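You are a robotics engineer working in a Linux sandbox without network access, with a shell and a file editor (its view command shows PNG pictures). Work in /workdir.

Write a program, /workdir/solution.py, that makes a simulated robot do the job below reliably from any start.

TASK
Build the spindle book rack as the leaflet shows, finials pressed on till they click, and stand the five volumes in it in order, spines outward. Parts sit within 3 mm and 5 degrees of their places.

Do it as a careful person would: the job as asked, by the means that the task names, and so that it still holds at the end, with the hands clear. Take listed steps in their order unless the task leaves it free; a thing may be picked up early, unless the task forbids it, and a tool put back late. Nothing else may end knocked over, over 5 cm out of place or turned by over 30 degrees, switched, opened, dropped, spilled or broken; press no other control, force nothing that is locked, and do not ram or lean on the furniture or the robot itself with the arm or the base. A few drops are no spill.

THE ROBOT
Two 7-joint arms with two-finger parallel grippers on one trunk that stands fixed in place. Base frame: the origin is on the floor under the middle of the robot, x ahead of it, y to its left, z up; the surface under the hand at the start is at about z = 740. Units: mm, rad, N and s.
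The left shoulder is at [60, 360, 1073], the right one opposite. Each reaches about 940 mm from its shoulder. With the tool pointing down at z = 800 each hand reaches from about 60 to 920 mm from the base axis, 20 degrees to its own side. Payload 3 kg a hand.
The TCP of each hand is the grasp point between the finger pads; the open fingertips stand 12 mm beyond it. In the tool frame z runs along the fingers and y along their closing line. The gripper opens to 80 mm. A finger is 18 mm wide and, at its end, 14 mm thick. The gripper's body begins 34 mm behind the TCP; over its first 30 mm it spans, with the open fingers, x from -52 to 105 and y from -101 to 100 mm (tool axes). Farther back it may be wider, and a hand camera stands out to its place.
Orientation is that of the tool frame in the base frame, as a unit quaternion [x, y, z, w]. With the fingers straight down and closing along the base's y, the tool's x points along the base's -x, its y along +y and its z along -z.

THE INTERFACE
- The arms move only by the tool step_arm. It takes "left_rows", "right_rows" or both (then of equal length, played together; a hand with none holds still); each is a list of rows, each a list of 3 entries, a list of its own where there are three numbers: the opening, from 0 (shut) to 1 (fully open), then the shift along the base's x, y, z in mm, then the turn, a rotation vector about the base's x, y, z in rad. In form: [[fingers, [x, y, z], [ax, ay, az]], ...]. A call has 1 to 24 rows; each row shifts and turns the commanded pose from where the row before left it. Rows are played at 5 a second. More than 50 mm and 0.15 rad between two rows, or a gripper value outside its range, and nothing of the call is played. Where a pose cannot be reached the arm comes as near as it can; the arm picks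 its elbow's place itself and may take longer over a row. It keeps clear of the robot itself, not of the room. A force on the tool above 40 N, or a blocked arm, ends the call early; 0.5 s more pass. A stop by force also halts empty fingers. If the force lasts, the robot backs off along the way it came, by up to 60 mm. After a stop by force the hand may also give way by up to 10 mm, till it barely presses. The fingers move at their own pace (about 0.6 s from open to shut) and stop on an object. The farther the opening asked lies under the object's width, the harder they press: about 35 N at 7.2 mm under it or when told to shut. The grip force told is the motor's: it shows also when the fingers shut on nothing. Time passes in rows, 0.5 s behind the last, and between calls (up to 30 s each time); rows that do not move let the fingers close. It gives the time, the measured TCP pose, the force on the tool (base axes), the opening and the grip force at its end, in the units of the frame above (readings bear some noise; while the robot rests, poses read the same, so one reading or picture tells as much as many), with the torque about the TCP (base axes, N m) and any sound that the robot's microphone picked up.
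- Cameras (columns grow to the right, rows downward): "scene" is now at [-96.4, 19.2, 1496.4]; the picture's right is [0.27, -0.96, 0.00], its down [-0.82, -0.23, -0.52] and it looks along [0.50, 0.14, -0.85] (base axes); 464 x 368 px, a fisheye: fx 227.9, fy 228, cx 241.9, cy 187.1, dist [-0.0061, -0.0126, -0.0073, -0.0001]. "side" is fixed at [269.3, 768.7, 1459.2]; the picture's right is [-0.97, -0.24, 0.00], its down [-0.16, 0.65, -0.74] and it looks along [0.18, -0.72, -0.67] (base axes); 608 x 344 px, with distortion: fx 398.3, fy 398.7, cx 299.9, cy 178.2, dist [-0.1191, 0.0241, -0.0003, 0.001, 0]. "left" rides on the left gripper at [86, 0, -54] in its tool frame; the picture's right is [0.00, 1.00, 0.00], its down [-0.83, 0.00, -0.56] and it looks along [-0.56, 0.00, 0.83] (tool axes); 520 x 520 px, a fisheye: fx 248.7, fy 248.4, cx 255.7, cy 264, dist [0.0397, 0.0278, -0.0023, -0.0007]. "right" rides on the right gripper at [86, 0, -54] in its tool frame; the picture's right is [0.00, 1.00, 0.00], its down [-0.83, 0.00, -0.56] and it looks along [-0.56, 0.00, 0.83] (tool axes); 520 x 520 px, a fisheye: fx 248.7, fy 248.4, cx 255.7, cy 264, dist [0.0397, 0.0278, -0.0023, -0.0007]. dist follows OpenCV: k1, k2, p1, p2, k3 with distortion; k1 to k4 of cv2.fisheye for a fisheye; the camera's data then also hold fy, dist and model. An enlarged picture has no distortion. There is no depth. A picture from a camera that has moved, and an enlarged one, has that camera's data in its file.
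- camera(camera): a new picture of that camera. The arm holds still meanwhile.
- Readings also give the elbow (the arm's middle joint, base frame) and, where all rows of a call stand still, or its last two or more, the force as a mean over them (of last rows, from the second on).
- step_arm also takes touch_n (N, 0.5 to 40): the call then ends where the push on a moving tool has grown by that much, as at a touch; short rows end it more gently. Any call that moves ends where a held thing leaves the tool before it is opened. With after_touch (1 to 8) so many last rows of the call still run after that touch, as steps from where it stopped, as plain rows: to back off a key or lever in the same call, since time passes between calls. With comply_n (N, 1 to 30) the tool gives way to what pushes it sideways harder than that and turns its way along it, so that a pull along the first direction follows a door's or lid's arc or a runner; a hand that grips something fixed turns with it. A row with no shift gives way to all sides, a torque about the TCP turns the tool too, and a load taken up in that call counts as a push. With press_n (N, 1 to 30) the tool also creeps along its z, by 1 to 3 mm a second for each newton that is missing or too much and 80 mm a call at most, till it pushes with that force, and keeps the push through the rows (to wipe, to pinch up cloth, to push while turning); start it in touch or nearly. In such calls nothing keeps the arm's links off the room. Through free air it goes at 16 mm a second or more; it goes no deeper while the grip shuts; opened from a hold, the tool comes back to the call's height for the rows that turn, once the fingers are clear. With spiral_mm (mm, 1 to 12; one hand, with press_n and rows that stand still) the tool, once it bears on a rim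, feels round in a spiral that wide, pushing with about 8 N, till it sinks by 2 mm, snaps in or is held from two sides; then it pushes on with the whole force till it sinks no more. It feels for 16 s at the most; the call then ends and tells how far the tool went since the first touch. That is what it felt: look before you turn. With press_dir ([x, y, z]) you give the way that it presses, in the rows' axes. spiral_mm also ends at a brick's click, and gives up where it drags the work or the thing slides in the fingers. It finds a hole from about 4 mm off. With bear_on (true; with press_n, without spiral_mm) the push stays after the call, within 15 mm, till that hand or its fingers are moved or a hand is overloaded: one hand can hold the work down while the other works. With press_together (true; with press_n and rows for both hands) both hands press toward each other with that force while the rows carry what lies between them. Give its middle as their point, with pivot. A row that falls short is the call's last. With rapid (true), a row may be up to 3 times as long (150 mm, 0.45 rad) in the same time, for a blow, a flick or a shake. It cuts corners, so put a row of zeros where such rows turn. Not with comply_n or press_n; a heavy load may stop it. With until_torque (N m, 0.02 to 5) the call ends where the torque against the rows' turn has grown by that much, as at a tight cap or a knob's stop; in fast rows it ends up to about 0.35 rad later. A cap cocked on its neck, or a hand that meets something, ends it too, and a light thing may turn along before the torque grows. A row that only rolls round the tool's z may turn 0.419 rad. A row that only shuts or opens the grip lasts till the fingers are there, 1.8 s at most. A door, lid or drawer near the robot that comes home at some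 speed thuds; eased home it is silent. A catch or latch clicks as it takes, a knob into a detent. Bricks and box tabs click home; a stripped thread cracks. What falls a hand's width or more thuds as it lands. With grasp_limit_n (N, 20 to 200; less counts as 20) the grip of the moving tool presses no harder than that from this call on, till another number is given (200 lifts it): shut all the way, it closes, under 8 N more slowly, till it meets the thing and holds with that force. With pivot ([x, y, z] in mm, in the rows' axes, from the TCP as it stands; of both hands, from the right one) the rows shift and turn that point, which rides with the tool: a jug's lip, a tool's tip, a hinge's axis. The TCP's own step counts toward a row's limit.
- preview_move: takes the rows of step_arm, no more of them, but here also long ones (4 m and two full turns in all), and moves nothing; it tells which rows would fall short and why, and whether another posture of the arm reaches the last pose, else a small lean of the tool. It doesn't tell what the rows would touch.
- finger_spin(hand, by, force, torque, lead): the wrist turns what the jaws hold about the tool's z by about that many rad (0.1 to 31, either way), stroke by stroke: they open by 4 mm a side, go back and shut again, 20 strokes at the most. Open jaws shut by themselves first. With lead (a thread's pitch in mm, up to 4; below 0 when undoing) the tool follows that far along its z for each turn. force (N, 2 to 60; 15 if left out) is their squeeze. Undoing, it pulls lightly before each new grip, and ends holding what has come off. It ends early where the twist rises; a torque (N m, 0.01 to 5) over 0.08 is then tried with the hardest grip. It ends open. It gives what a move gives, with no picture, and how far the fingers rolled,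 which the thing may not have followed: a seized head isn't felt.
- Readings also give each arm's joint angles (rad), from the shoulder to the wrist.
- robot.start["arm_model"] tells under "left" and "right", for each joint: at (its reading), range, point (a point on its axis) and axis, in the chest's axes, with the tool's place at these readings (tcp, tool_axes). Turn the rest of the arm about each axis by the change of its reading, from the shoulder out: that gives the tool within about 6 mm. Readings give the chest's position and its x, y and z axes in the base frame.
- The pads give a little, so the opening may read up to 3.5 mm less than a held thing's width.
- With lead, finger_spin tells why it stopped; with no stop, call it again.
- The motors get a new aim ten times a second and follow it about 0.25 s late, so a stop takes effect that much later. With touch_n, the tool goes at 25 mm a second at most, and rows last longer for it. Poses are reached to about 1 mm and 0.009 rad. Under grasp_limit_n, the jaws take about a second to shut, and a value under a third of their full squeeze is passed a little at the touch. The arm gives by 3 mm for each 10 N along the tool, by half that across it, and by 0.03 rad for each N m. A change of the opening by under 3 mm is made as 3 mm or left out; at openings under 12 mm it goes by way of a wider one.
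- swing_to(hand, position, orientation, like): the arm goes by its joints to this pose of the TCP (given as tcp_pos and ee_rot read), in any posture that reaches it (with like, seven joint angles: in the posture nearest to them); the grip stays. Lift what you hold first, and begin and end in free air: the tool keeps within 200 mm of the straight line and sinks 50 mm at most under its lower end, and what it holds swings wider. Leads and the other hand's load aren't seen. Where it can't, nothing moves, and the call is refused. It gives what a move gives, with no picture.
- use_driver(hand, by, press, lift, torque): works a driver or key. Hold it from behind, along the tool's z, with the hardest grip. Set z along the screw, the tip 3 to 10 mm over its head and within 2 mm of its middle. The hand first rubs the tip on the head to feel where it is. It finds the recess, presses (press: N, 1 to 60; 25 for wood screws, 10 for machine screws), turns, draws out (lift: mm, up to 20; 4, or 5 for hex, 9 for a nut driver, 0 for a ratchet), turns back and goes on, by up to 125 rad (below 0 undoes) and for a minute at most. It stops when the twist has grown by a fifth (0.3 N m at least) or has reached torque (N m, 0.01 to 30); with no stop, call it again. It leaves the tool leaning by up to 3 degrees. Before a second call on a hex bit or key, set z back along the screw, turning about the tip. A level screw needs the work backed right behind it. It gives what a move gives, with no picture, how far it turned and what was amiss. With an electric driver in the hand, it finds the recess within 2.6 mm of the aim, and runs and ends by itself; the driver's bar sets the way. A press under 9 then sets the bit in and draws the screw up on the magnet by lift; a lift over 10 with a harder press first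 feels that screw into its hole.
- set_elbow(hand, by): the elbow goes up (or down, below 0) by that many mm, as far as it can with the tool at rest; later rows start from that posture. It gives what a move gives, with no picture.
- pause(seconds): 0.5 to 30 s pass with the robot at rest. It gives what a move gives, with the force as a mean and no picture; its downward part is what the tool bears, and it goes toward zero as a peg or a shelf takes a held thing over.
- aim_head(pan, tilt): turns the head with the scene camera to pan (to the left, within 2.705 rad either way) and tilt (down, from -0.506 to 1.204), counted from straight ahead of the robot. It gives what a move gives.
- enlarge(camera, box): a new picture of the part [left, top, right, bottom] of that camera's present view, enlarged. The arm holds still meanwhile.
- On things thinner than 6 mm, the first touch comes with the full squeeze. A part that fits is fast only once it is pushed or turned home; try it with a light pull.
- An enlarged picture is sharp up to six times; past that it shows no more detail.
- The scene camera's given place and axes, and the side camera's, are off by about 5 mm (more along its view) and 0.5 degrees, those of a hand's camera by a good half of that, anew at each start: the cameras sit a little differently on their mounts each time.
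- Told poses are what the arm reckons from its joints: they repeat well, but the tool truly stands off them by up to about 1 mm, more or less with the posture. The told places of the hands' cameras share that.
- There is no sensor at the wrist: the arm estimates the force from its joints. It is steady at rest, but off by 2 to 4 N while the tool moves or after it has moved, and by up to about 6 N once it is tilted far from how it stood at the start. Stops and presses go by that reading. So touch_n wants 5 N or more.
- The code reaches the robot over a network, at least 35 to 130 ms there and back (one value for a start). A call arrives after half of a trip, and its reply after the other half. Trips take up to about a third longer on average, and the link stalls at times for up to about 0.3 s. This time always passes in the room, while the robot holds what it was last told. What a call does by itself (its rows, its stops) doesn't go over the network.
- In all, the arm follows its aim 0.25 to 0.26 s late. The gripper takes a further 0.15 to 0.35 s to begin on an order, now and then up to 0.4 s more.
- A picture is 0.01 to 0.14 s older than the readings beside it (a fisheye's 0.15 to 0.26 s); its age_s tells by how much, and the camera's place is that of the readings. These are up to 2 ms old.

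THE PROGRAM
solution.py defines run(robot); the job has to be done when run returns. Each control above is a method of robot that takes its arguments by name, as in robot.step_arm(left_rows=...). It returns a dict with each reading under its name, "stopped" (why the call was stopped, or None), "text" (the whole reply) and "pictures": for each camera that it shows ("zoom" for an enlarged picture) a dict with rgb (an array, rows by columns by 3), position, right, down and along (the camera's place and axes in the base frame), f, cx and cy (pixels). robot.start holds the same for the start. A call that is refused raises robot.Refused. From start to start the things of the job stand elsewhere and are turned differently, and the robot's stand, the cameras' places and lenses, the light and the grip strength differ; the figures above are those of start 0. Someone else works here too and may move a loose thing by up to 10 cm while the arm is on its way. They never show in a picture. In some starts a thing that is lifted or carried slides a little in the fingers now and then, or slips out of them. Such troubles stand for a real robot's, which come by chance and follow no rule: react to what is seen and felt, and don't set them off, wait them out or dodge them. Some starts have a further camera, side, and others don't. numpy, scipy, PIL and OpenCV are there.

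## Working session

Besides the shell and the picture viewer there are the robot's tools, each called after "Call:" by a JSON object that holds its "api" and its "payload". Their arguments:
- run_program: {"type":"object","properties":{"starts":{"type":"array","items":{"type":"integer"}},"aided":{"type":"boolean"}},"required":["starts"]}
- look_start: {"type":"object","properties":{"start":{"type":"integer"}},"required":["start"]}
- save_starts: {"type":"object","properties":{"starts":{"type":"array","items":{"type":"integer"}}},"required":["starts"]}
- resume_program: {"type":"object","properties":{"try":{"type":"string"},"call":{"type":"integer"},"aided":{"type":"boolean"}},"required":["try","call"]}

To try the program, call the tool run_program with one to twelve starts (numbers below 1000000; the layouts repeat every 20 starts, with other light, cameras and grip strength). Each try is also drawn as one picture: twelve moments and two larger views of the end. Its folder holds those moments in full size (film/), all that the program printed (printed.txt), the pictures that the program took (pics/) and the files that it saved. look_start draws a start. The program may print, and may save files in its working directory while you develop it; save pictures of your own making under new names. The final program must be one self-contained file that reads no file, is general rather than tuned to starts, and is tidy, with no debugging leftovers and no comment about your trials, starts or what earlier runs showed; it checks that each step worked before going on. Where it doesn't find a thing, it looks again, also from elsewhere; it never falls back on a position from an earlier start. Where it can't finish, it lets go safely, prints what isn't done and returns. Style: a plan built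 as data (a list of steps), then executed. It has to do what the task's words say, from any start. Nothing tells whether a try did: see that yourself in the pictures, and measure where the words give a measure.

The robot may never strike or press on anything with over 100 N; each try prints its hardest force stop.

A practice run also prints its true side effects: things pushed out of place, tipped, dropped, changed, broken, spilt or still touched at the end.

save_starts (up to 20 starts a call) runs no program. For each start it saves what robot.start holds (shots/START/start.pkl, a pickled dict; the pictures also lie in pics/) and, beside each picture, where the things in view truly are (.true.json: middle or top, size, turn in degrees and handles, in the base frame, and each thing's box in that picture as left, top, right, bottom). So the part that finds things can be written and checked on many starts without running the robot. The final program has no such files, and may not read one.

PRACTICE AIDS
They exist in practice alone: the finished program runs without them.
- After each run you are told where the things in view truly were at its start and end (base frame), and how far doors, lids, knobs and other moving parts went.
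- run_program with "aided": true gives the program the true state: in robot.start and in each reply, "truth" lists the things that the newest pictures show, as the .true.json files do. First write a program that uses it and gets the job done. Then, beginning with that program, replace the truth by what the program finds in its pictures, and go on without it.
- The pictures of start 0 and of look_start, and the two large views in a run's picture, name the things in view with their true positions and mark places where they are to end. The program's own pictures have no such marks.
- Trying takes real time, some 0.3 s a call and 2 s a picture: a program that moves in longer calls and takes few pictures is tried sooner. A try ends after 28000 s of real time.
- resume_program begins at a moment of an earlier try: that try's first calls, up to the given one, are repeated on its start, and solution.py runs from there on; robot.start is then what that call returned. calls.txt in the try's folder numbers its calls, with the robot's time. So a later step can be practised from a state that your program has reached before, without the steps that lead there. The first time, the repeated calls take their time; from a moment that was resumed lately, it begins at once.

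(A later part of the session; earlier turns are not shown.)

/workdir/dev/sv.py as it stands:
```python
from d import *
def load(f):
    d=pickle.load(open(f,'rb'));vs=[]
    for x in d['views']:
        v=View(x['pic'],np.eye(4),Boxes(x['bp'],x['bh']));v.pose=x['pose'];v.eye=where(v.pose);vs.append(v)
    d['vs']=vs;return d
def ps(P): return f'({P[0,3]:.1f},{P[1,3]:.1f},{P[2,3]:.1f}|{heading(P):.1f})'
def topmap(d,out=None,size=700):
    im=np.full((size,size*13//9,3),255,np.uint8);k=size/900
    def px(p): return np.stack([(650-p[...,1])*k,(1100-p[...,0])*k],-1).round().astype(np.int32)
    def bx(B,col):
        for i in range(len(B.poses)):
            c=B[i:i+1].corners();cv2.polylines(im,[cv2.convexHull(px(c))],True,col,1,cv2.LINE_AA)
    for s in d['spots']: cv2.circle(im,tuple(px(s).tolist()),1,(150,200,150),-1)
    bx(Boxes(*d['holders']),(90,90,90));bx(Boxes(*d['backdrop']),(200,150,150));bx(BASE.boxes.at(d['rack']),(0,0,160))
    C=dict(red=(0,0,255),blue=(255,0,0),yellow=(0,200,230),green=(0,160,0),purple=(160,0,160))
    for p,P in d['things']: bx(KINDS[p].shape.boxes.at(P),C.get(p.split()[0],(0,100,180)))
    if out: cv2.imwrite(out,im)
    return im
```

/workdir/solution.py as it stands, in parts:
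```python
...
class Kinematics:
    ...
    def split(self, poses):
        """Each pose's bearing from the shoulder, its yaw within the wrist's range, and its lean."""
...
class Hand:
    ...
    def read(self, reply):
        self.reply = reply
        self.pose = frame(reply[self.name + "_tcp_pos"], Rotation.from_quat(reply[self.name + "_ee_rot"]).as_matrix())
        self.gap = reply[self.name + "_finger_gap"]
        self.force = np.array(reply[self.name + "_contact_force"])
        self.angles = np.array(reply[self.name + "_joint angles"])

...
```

```bash
cd /workdir && ls runs/061_start338 runs/061_start338/film; dev/py dev/books.py 061; grep -i "stop\|force" runs/061_start335/calls.txt | head; grep -n -i "stop" runs/061_start335/log.txt | head
```

```text
runs/061_start338:
calls.txt
film
film.png
log.txt
pics
printed.txt
rec.pkl
solution.py

runs/061_start338/film:
00_0s.png
01_38s.png
02_91s.png
03_157s.png
04_229s.png
05_329s.png
06_512s.png
07_708s.png
08_876s.png
09_1029s.png
10_1268s.png
11_1382s.png
k hand Fx Fy sumdy dy0 sumdz sumrx Tload Track ix iy 48
mean [ 2.5   0.98 -0.34  0.19  0.21  0.13  0.17  0.   -0.53 -0.02 -0.43  0.08]
sd   [1.12 0.14 0.96 0.93 0.36 0.15 0.27 0.   0.63 0.66 0.84 0.97]
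corr Fy [-0.06 -0.13  0.21  1.   -0.57 -0.45  0.45   nan  0.18 -0.36  0.01  0.53]
corr Fx [ 0.21  0.07  1.    0.21  0.01 -0.02 -0.09   nan  0.04  0.04  0.19  0.08]
1 [-0.39  0.15] [1.   0.74]
2 [-0.66  0.65] [0.96 0.98]
3 [-0.43 -0.35] [0.84 0.46]
4 [0.14 0.33] [0.86 1.1 ]
sd Fy+sumdy 0.7799461341799332 0.4041666666666666 Fy-iy 0.9216507495611701 0.11875000000000002 Fx-ix 1.156833561446455 0.09166666666666663
41:   #189 step_arm {'touch_n': 6} STOP stopped in row 8 (right hand): the force on the tool changed by as much as was asked; the commanded pose now lies on the row's line, as far along as the tool got SOUND None 
53:   #210 step_arm {'touch_n': 35} STOP stopped in row 4 (left hand): the force on the tool passed its limit at 40 N (the readings are from after the stop); the commanded pose is now the measured one SOUND None 
146:   #347 step_arm {'touch_n': 14} STOP stopped in row 7 (right hand): the force on the tool changed by as much as was asked; the commanded pose now lies on the row's line, as far along as the tool got SOUND None 
147:   #349 step_arm {'touch_n': 14} STOP stopped in row 6 (right hand): the force on the tool changed by as much as was asked; the commanded pose now lies on the row's line, as far along as the tool got SOUND None 
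318:   #602 step_arm {'touch_n': 12} STOP stopped in row 15 (left hand): the force on the tool changed by as much as was asked; the commanded pose now lies on the row's line, as far along as the tool got SOUND None 
355:   #659 step_arm {'touch_n': 12} STOP stopped in row 15 (left hand): the force on the tool changed by as much as was asked; the commanded pose now lies on the row's line, as far along as the tool got SOUND None 
382:   #698 step_arm {'touch_n': 28} STOP None SOUND snap heard: snap
383:stops so far: 1, the hardest
412:   #739 step_arm {'touch_n': 28} STOP None SOUND snap heard: snap
413:stops so far: 1, the hardest
numpy/lib/_function_base_impl.py:3065: RuntimeWarning: invalid value encountered in divide
  c /= stddev[:, None]
numpy/lib/_function_base_impl.py:3066: RuntimeWarning: invalid value encountered in divide
  c /= stddev[None, :]
```

```bash
cd /workdir && ls runs | sed 's/_start.*//' | uniq -c | tail -30 | tr '\n' ' '; for r in 050 051 052 053 054 055 056 057 058 059 060 061; do echo "== $r"; dev/py dev/books.py $r 2>/dev/null | grep -v "^[1-4] " ; done
```

```text
      1 032       1 033       1 034       1 035       1 036       4 037       1 038       8 039       8 040       5 041       1 042       8 043      12 044       8 045      12 046       6 047       6 048      12 049      12 050       1 051       1 052       1 053       1 054       1 055      12 056       1 057       1 058       1 059       1 060      12 061 == 050
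== 051
k hand Fx Fy sumdy dy0 sumdz sumrx Tload Track ix iy 0
mean nan
sd   nan
== 052
k hand Fx Fy sumdy dy0 sumdz sumrx Tload Track ix iy 0
mean nan
sd   nan
== 053
k hand Fx Fy sumdy dy0 sumdz sumrx Tload Track ix iy 0
mean nan
sd   nan
== 054
k hand Fx Fy sumdy dy0 sumdz sumrx Tload Track ix iy 0
mean nan
sd   nan
== 055
k hand Fx Fy sumdy dy0 sumdz sumrx Tload Track ix iy 0
mean nan
sd   nan
== 056
k hand Fx Fy sumdy dy0 sumdz sumrx Tload Track ix iy 17
mean [ 2.41  0.88  0.04  0.16  0.26  0.19  0.14  0.   -0.54  0.12 -0.76  0.28]
sd   [1.14 0.32 1.07 0.82 0.36 0.14 0.21 0.   0.81 0.44 0.97 0.88]
corr Fy [-0.23  0.07 -0.1   1.   -0.37 -0.48 -0.2    nan  0.76 -0.34 -0.01  0.41]
corr Fx [-0.02  0.39  1.   -0.1   0.18  0.15 -0.06   nan -0.12 -0.12  0.4   0.28]
sd Fy+sumdy 0.7658362686053846 0.4235294117647058 Fy-iy 0.9289648962941026 -0.12352941176470592 Fx-ix 1.1182970246290194 0.7999999999999999
== 057
k hand Fx Fy sumdy dy0 sumdz sumrx Tload Track ix iy 0
mean nan
sd   nan
== 058
k hand Fx Fy sumdy dy0 sumdz sumrx Tload Track ix iy 0
mean nan
sd   nan
== 059
k hand Fx Fy sumdy dy0 sumdz sumrx Tload Track ix iy 0
mean nan
sd   nan
== 060
k hand Fx Fy sumdy dy0 sumdz sumrx Tload Track ix iy 4
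mean [ 3.5   1.    0.28  1.15 -0.03  0.05  0.03  0.   -0.02 -0.9  -0.65  0.07]
sd   [1.12 0.   0.52 1.33 0.4  0.11 0.18 0.   0.43 0.29 0.51 0.75]
corr Fy [ 0.42   nan -0.83  1.   -0.53 -0.51  0.63   nan  0.59 -0.9   0.3   0.81]
corr Fx [-0.41   nan  1.   -0.83  0.08 -0.06 -0.42   nan -0.05  0.76  0.26 -0.37]
sd Fy+sumdy 1.1691342951089922 1.125 Fy-iy 0.8437268515343103 1.0750000000000002 Fx-ix 0.6299801584177076 0.9249999999999999
== 061
k hand Fx Fy sumdy dy0 sumdz sumrx Tload Track ix iy 48
mean [ 2.5   0.98 -0.34  0.19  0.21  0.13  0.17  0.   -0.53 -0.02 -0.43  0.08]
sd   [1.12 0.14 0.96 0.93 0.36 0.15 0.27 0.   0.63 0.66 0.84 0.97]
corr Fy [-0.06 -0.13  0.21  1.   -0.57 -0.45  0.45   nan  0.18 -0.36  0.01  0.53]
corr Fx [ 0.21  0.07  1.    0.21  0.01 -0.02 -0.09   nan  0.04  0.04  0.19  0.08]
sd Fy+sumdy 0.7799461341799332 0.4041666666666666 Fy-iy 0.9216507495611701 0.11875000000000002 Fx-ix 1.156833561446455 0.09166666666666663
```

```bash
cd /workdir && cat > tmp/b2.py <<'E'
import sys;sys.argv=['x']+sys.argv[1:]
exec(open('/workdir/dev/books.py').read().split("a=np.array(rows)")[0])
a=np.array(rows);a=a[np.isfinite(a[:,[3,4,6,9,11]]).all(1)&(abs(a[:,6])<2)]
print(len(a),'sd Fy',a[:,3].std(),'mean',a[:,3].mean())
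for cols,name in (([4],'sumdy'),([6],'sumdz'),([4,6],'both'),([11],'iy'),([4,6,11],'all'),([4,6,11,0],'all+k')):
    A=np.c_[a[:,cols],np.ones(len(a))];c=np.linalg.lstsq(A,a[:,3],rcond=None)[0];print(name,c,(a[:,3]-A@c).std().round(2))
E
for r in "039 040 041 043" "044 045" "046 047 048" "049" "056 060 061" "043 044 045 046 047 048 049 056 061"; do echo == $r; dev/py tmp/b2.py $r 2>&1 | tail -8; done; grep -n "spread = " runs/04[3-9]_*/solution.py | grep knocked | awk -F: '{print substr($1,6,3), $3}' | uniq
```

```text
== 039 040 041 043
Traceback (most recent call last):
  File "/workdir/tmp/b2.py", line 3, in <module>
    a=np.array(rows);a=a[np.isfinite(a[:,[3,4,6,9,11]]).all(1)&(abs(a[:,6])<2)]
                                     ~^^^^^^^^^^^^^^^^
IndexError: too many indices for array: array is 1-dimensional, but 2 were indexed
== 044 045
24 sd Fy 1.2397846475183592 mean 0.3958333333333333
sumdy [-0.87 -0.13] 0.63
sumdz [ 1.04 -0.03] 1.12
both [-0.88 -0.07 -0.11] 0.63
iy [0.75 0.44] 1.01
all [-0.76  0.06  0.23 -0.07] 0.61
all+k [-0.79  0.21  0.26 -0.2   0.35] 0.58
== 046 047 048
36 sd Fy 1.4822301349114133 mean 0.3722222222222222
sumdy [-0.97 -0.11] 0.81
sumdz [1.09 0.17] 1.35
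both [-0.97 -0.02 -0.11] 0.81
iy [ 1.12 -0.05] 1.17
all [-0.75  0.23  0.51 -0.24] 0.74
all+k [-0.75  0.22  0.52  0.01 -0.26] 0.74
== 049
36 sd Fy 1.1422713997195606 mean 0.07222222222222223
sumdy [-0.61  0.19] 0.86
sumdz [1.02 0.15] 0.94
both [-0.47  0.39  0.19] 0.84
iy [0.75 0.14] 0.8
all [-0.31  0.24  0.53  0.2 ] 0.67
all+k [-0.24  0.21  0.56  0.13 -0.15] 0.66
== 056 060 061
69 sd Fy 0.9586099296739428 mean 0.24057971014492754
sumdy [-1.4   0.54] 0.81
sumdz [1.12 0.07] 0.92
both [-1.46 -0.15  0.57] 0.81
iy [0.5  0.18] 0.83
all [-1.24 -0.28  0.38  0.5 ] 0.73
all+k [-1.22 -0.27  0.4   0.02  0.43] 0.73
== 043 044 045 046 047 048 049 056 061
161 sd Fy 1.1642061458358348 mean 0.2329192546583851
sumdy [-0.78  0.18] 0.83
sumdz [1.03 0.08] 1.04
both [-0.75  0.11  0.17] 0.82
iy [0.69 0.16] 0.95
all [-0.58  0.15  0.42  0.13] 0.74
all+k [-0.58  0.15  0.42 -0.    0.13] 0.74
```

```bash
cd /workdir && sed -n 25,75p runs/061_start335/log.txt | cut -c1-220; sed -n 205,216p runs/061_start335/calls.txt | cut -c1-200; grep -l "passed its limit" runs/0[45]*/log.txt runs/06*/log.txt | wc -l;  grep -h "passed its limit" runs/0[45]*/log.txt runs/06*/log.txt | cut -c1-70 | sed 's/#[0-9]*//' | sort | uniq -c | sort -rn | head
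```

```text
   -> None gap17.2 
  #156 set_down Way[left c1.8 [500.0, -160.0, 754.0] yaw-90 lean[0.0, 0.0] rel0.0]
   load @162 s0.76 d[0.1, 0.0, -0.6] r[-0.0, 0.0, -0.0] T[0.2, -0.5, 0.7] y-0 t1
   resting @167 s0.89 d[-0.2, -0.1, -0.5] r[0.0, 0.0, -0.4]
 #167 detour finial(591.7,110.6,749.0|-142.3) back left finial
  -> (Way[right c1.8 [576.0, 98.0, 754.0] yaw38 lean[0.0, -0.0] rel0.0],Way[right c1.4 [527.0, -305.0, 754.0] yaw-60 lean[-0.0, -0.0] rel0.0])  
 #167 relocate finial(591.7,110.6,749.0|-142.3) Way[right c1.8 [576.0, 98.0, 754.0] yaw38 lean[0.0, -0.0] rel0.0] Way[right c1.4 [527.0, -305.0, 754.0] yaw-60 lean[-0.0, -0.0] rel0.0]
  #167 grasp finial(591.7,110.6,749.0|-142.3) Way[right c1.8 [576.0, 98.0, 754.0] yaw38 lean[0.0, -0.0] rel0.0]
   #172 lift_elbow left (160.2,719.9,1020.6|-105.0) q [-0.7, -0.5, -0.5] -> [-0.8, -0.5, -0.5] plan [-1.3, -0.5, 0.0] 0.2
   resting @178 s0.68 d[0.0, -0.2, 0.7] r[-0.4, -0.0, 0.0]
   resting @178 s0.68 d[-0.0, -1.2, -0.2] r[-7.4, 0.0, 0.4]
   resting @178 s0.42 d[0.1, -0.1, 2.0] r[6.3, 0.0, -0.3]
   _finial @178 s0.68 d[0.0, -0.2, 0.7] r[-0.4, -0.0, 0.0]
   -> None gap17.8 
  #182 set_down Way[right c1.4 [527.0, -305.0, 754.0] yaw-60 lean[-0.0, -0.0] rel0.0]
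   load @188 s0.61 d[0.0, 0.0, 0.0] r[-0.0, 0.0, -0.0]
   #189 step_arm {'touch_n': 6} STOP stopped in row 8 (right hand): the force on the tool changed by as much as was asked; the commanded pose now lies on the row's line, as far along as the tool got SOUND None 
   resting @193 s0.67 d[0.1, 2.0, 1.0] r[-0.8, 0.0, 0.0]
   resting @193 s0.67 d[-0.1, -0.3, -1.3] r[-1.8, 0.0, 0.1]
   resting @193 s0.37 d[0.2, 0.5, 3.1] r[1.8, 0.0, -0.1]
   _finial @193 s0.67 d[0.1, 2.0, 1.0] r[-0.8, 0.0, 0.0]
 #193 detour long rail(811.3,187.8,740.0|90.6) back rail
  -> (NOWAY,NOWAY)  
 #193 draw_rack (529.6,169.3,740.0|-89.8)
   #198 lift_elbow right (159.9,-720.4,1020.5|105.0) q [-0.7, -0.6, -0.6] -> [-1.2, -0.5, -0.1] plan [-1.3, -0.5, 0.0] 0.7
  #202 watch_rack left
   re_rack @204 s0.89 d[0.2, 0.1, -0.6] r[0.0, 0.0, -0.1] T[0.2, 0.2, 1.4] y-0 t0
   -> True  
   #210 step_arm {'touch_n': 35} STOP stopped in row 4 (left hand): the force on the tool passed its limit at 40 N (the readings are from after the stop); the commanded pose is now the measured one SOUND None 
  #212 watch_rack left
   re_rack @214 s0.52 d[1.7, 0.7, -0.6] r[0.0, 0.0, 0.0] T[-6.3, -1.5, 0.8] y-0 t0
   nd_rack @214 s0.89 d[1.7, -6.5, -1.1] r[0.0, 0.0, -0.0]
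   re_rack @214 s0.89 d[0.0, -0.0, -1.0] r[0.0, 0.0, 0.0] T[0.2, 0.2, 1.7] y-0 t0
   -> False  
 #214 roomy_pose
  -> (530.8,167.6,739.0|-89.8)  (19s)
 #214 detour long rail(811.3,187.8,740.0|90.6) back rail
  -> (NOWAY,NOWAY)  
 #214 detour long rail(811.3,187.8,740.0|90.6) back rail
  -> (NOWAY,NOWAY)  
 #214 draw_rack (530.8,167.6,739.0|-89.8)
  #216 watch_rack left
   re_rack @218 s0.90 d[-0.3, -0.2, -0.8] r[0.0, 0.0, -0.1] T[0.4, -0.1, 1.6] y-0 t0
   -> True  
   #224 OFF left d[4.9, -0.3, 2.5] r[-0.1, 0.5, 0.0] q [0.15, 0.62, 0.17, 2.05, -0.22, 0.48, 0.49] plan [0.33, 0.61, -0.0, 2.05, -0.0, 0.48, 0.34] time_s: 408.4 left_tcp_pos: [612.5, 168.8, 773.2] left_ee_rot: [-0.005, 1
  #225 watch_rack left
   re_rack @227 s0.90 d[1.1, -6.0, -1.0] r[0.0, 0.0, 0.4] T[-0.0, 0.8, 1.8] y0 t0
   -> False  
 #227 roomy_pose
  -> (530.0,167.2,739.0|-89.4)  (4s)
 #227 push long rail(811.3,187.8,740.0|90.6) Way[left c37.6 [824.0, 188.0, 766.0] yaw1 lean[-0.0, -30.0] rel0.0]
205 344.7 s preview_move
206 346.7 s step_arm
207 351.8 s step_arm
208 353.8 s step_arm
209 359.2 s step_arm
210 360.8 s step_arm
211 361.8 s step_arm
212 364.0 s step_arm
213 365.1 s pause
214 365.2 s camera
215 392.7 s step_arm
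216 393.9 s step_arm
4
      2     step_arm {'touch_n': 14} STOP stopped in row 4 (right hand): t
      1     step_arm {} STOP stopped in row 7 (left hand): the force on th
      1     step_arm {} STOP stopped in row 2 (right hand): the force on t
      1     step_arm {'touch_n': 35} STOP stopped in row 4 (left hand): th
      1     step_arm {'press_n': 8, 'press_dir': [0, 0, -1]} STOP stopped 
```

```bash
cd /workdir && cat dev/dbg.py | cut -c1-260; cat dev/stats.py | head -40; cat dev/r.py | head -40
```

```text
# ---- dev instrumentation
import pickle,time,traceback,sys
np.set_printoptions(precision=1,suppress=True,linewidth=170)
LOG=open('log.txt','w')
def log(*a): print(*a,file=LOG,flush=True)
def ps(P): return f'({P[0,3]:.1f},{P[1,3]:.1f},{P[2,3]:.1f}|{heading(P):.1f})'
def d6(A,B):
    E=inverse(A)@B;return f'd{where(E).round(1).tolist()} r{np.degrees(rotvec(E[:3,:3])).round(1).tolist()}'
NC=[0];TRUTH=[None]
class Spy:
    def __init__(s,r): s.r=r;s.start=r.start;s.Refused=r.Refused
    def __getattr__(s,k):
        f=getattr(s.r,k)
        def g(**kw):
            NC[0]+=1;r=f(**kw)
            if r.get('truth'):TRUTH[0]=r['truth']
            for p in (r.get('pictures') or {}).values(): p['call']=NC[0]
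            opts={a:b for a,b in kw.items() if not a.endswith('rows') and a not in('box','camera')}
            if r.get('stopped') or 'heard' in r['text'] or 'press_n' in kw: log(f'   #{NC[0]}',k,opts,'STOP',r.get('stopped'),'SOUND',r.get('heard'),r['text'][r['text'].find('heard'):][:40] if 'heard' in r['text'] else '')
            return r
        return g
import glob,re,sys,numpy as np
np.set_printoptions(precision=1,suppress=True)
S={}
for f in sorted(sum((glob.glob(f'/workdir/runs/{a}*/log.txt') for a in sys.argv[1:]),[])):
    step=''
    for l in open(f):
        m=re.match(r'#\d+ install (.*)',l)
        if m:step=re.search('divider|spindle|rail|finial|volume',m[1])[0]
        m=re.search(r'(re_rack|load|inspect) @(\d+) s([\d.]+) d\[(.*?)\].*T\[(.*?)\]',l)
        if m and step:
            v=[float(x) for x in m[5].split(',')]
            if max(map(abs,v))<8:S.setdefault((m[1],step),[]).append(v+[float(m[3])*10])
for k in sorted(S):
    a=np.array(S[k]);print(k,len(a),'mean',a.mean(0),'sd',a.std(0),'max',np.abs(a).max(0)[:3],'min s',a[:,3].min())
from sv import *
import os
def rd(tag):
    g=sorted(glob.glob(f'/workdir/runs/{tag}*'));return g[-1]
def rec(tag):
    d=pickle.load(open(rd(tag)+'/rec.pkl','rb'));d['V']={}
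    class L(dict):
        def __missing__(s,c):
            x=min(d['views'],key=lambda x:abs(x['call']-c))
            x['pic']['rgb']=cv2.imdecode(np.frombuffer(x['png'],np.uint8),1)
            v=View(x['pic'],x['tool'],np.eye(4),Boxes(x['bp'],x['bh']));v.pose=x['pose'];v.eye=where(v.pose);v.tool=x['tool'];v.gap=x['gap'];v.call=c;v.hand=x['hand'];s[c]=v;return v
    d['V']=L();return d
def overlay(d,c,gain=1.4,dots=True):
    im=np.clip(d['V'][c].lens['rgb'][:,:,::-1]*float(gain),0,255).astype(np.uint8).copy();k=0
    for call,who,s,pts,known in d['fits']:
        if call==c:
            col=[(0,255,0),(255,0,255),(0,255,255)][k%3];k+=1
            if dots:
                for p,kn in zip(pts,known): cv2.circle(im,tuple((p*8).round().astype(int).tolist()),8,col if kn else(255,255,0),-1,cv2.LINE_AA,3)
            cv2.putText(im,f'{who} {s:.2f}',(4,16+16*k),0,.5,col)
    cv2.putText(im,f'#{c}',(4,16),0,.55,(255,255,255),2);return im
def mkworld(d,name):
    s=[s for n,s in d['states'] if n==name][-1] if isinstance(name,str) else d['states'][name][1]
    class R:start=d['start']
    W=World();hands=[Hand(R,'right'),Hand(R,'left')]
    W.rack=s['rack'];W.leaflet=s['leaflet'];W.spots=s['spots'];W.backdrop=Boxes(*s['backdrop']);W.__dict__.update(s['extra'])
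    W.holders=Shape(Boxes(*s['holders'][0]),s['hedges'],cores=Boxes(*s['holders'][1]))
    W.things=[Thing(p,P,None if k is None else SEATS[k]) for p,P,k in s['things']]
    for h,x in zip(hands,s['hands']): h.mount=x.get('mount',h.mount)
    return W,hands
def wmap(W,size=500): return topmap(dict(spots=W.spots,holders=(W.holders.boxes.poses,W.holders.boxes.halves),backdrop=(W.backdrop.poses,W.backdrop.halves),rack=W.rack,things=[(t.part,t.pose) for t in W.things]),size=size)
if __name__=='__main__':
    ims=[]
    for a in sys.argv[1:]:
        if '_' in a: d=rec(a)
        elif a.startswith('map'): ims.append(cv2.resize(wmap(mkworld(d,int(a[3:] or -1))[0],720),(520,360),interpolation=cv2.INTER_AREA))
        elif a.endswith('n'): ims.append(overlay(d,int(a[:-1]),dots=False))
        else: ims.append(overlay(d,int(a)))
    mont(ims,'/workdir/tmp/o.png',min(len(ims),3))
```

```bash
cd /workdir; awk 'length>120{print FILENAME":"FNR": "length}' dev/src/*.py; cat dev/ed.py
```

```text
dev/src/25_parts.py:109: 122
dev/src/25_parts.py:128: 124
dev/src/25_parts.py:138: 121
dev/src/25_parts.py:150: 124
dev/src/25_parts.py:160: 131
dev/src/25_parts.py:181: 128
dev/src/25_parts.py:182: 132
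dev/src/45_hand.py:95: 123
dev/src/50_world.py:86: 124
dev/src/50_world.py:111: 126
dev/src/52_survey.py:31: 124
dev/src/52_survey.py:80: 127
dev/src/52_survey.py:97: 129
dev/src/52_survey.py:113: 129
dev/src/52_survey.py:149: 125
dev/src/52_survey.py:162: 132
dev/src/52_survey.py:167: 121
dev/src/55_plan.py:105: 123
dev/src/55_plan.py:119: 125
dev/src/55_plan.py:125: 124
dev/src/55_plan.py:140: 122
dev/src/55_plan.py:161: 128
dev/src/55_plan.py:169: 125
dev/src/55_plan.py:174: 132
dev/src/55_plan.py:189: 124
dev/src/55_plan.py:252: 125
dev/src/55_plan.py:298: 122
dev/src/55_plan.py:308: 131
dev/src/55_plan.py:343: 124
dev/src/60_job.py:108: 123
dev/src/60_job.py:200: 132
dev/src/60_job.py:229: 121
dev/src/60_job.py:324: 123
dev/src/60_job.py:465: 123
dev/src/60_job.py:471: 124
dev/src/60_job.py:482: 123
dev/src/60_job.py:501: 122
def sub(p,a,b,n=1):
    import glob
    p=p if '/' in p else glob.glob(f'/workdir/dev/src/{p}*')[0]
    s=open(p).read();assert s.count(a)>=1,(p,a);open(p,'w').write(s.replace(a,b) if n==0 else s.replace(a,b,n))
def between(p,a,b,new):
    import glob
    p=p if '/' in p else glob.glob(f'/workdir/dev/src/{p}*')[0]
    s=open(p).read();i=s.index(a);j=s.index(b,i) if b else len(s);open(p,'w').write(s[:i]+new+s[j:])
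```

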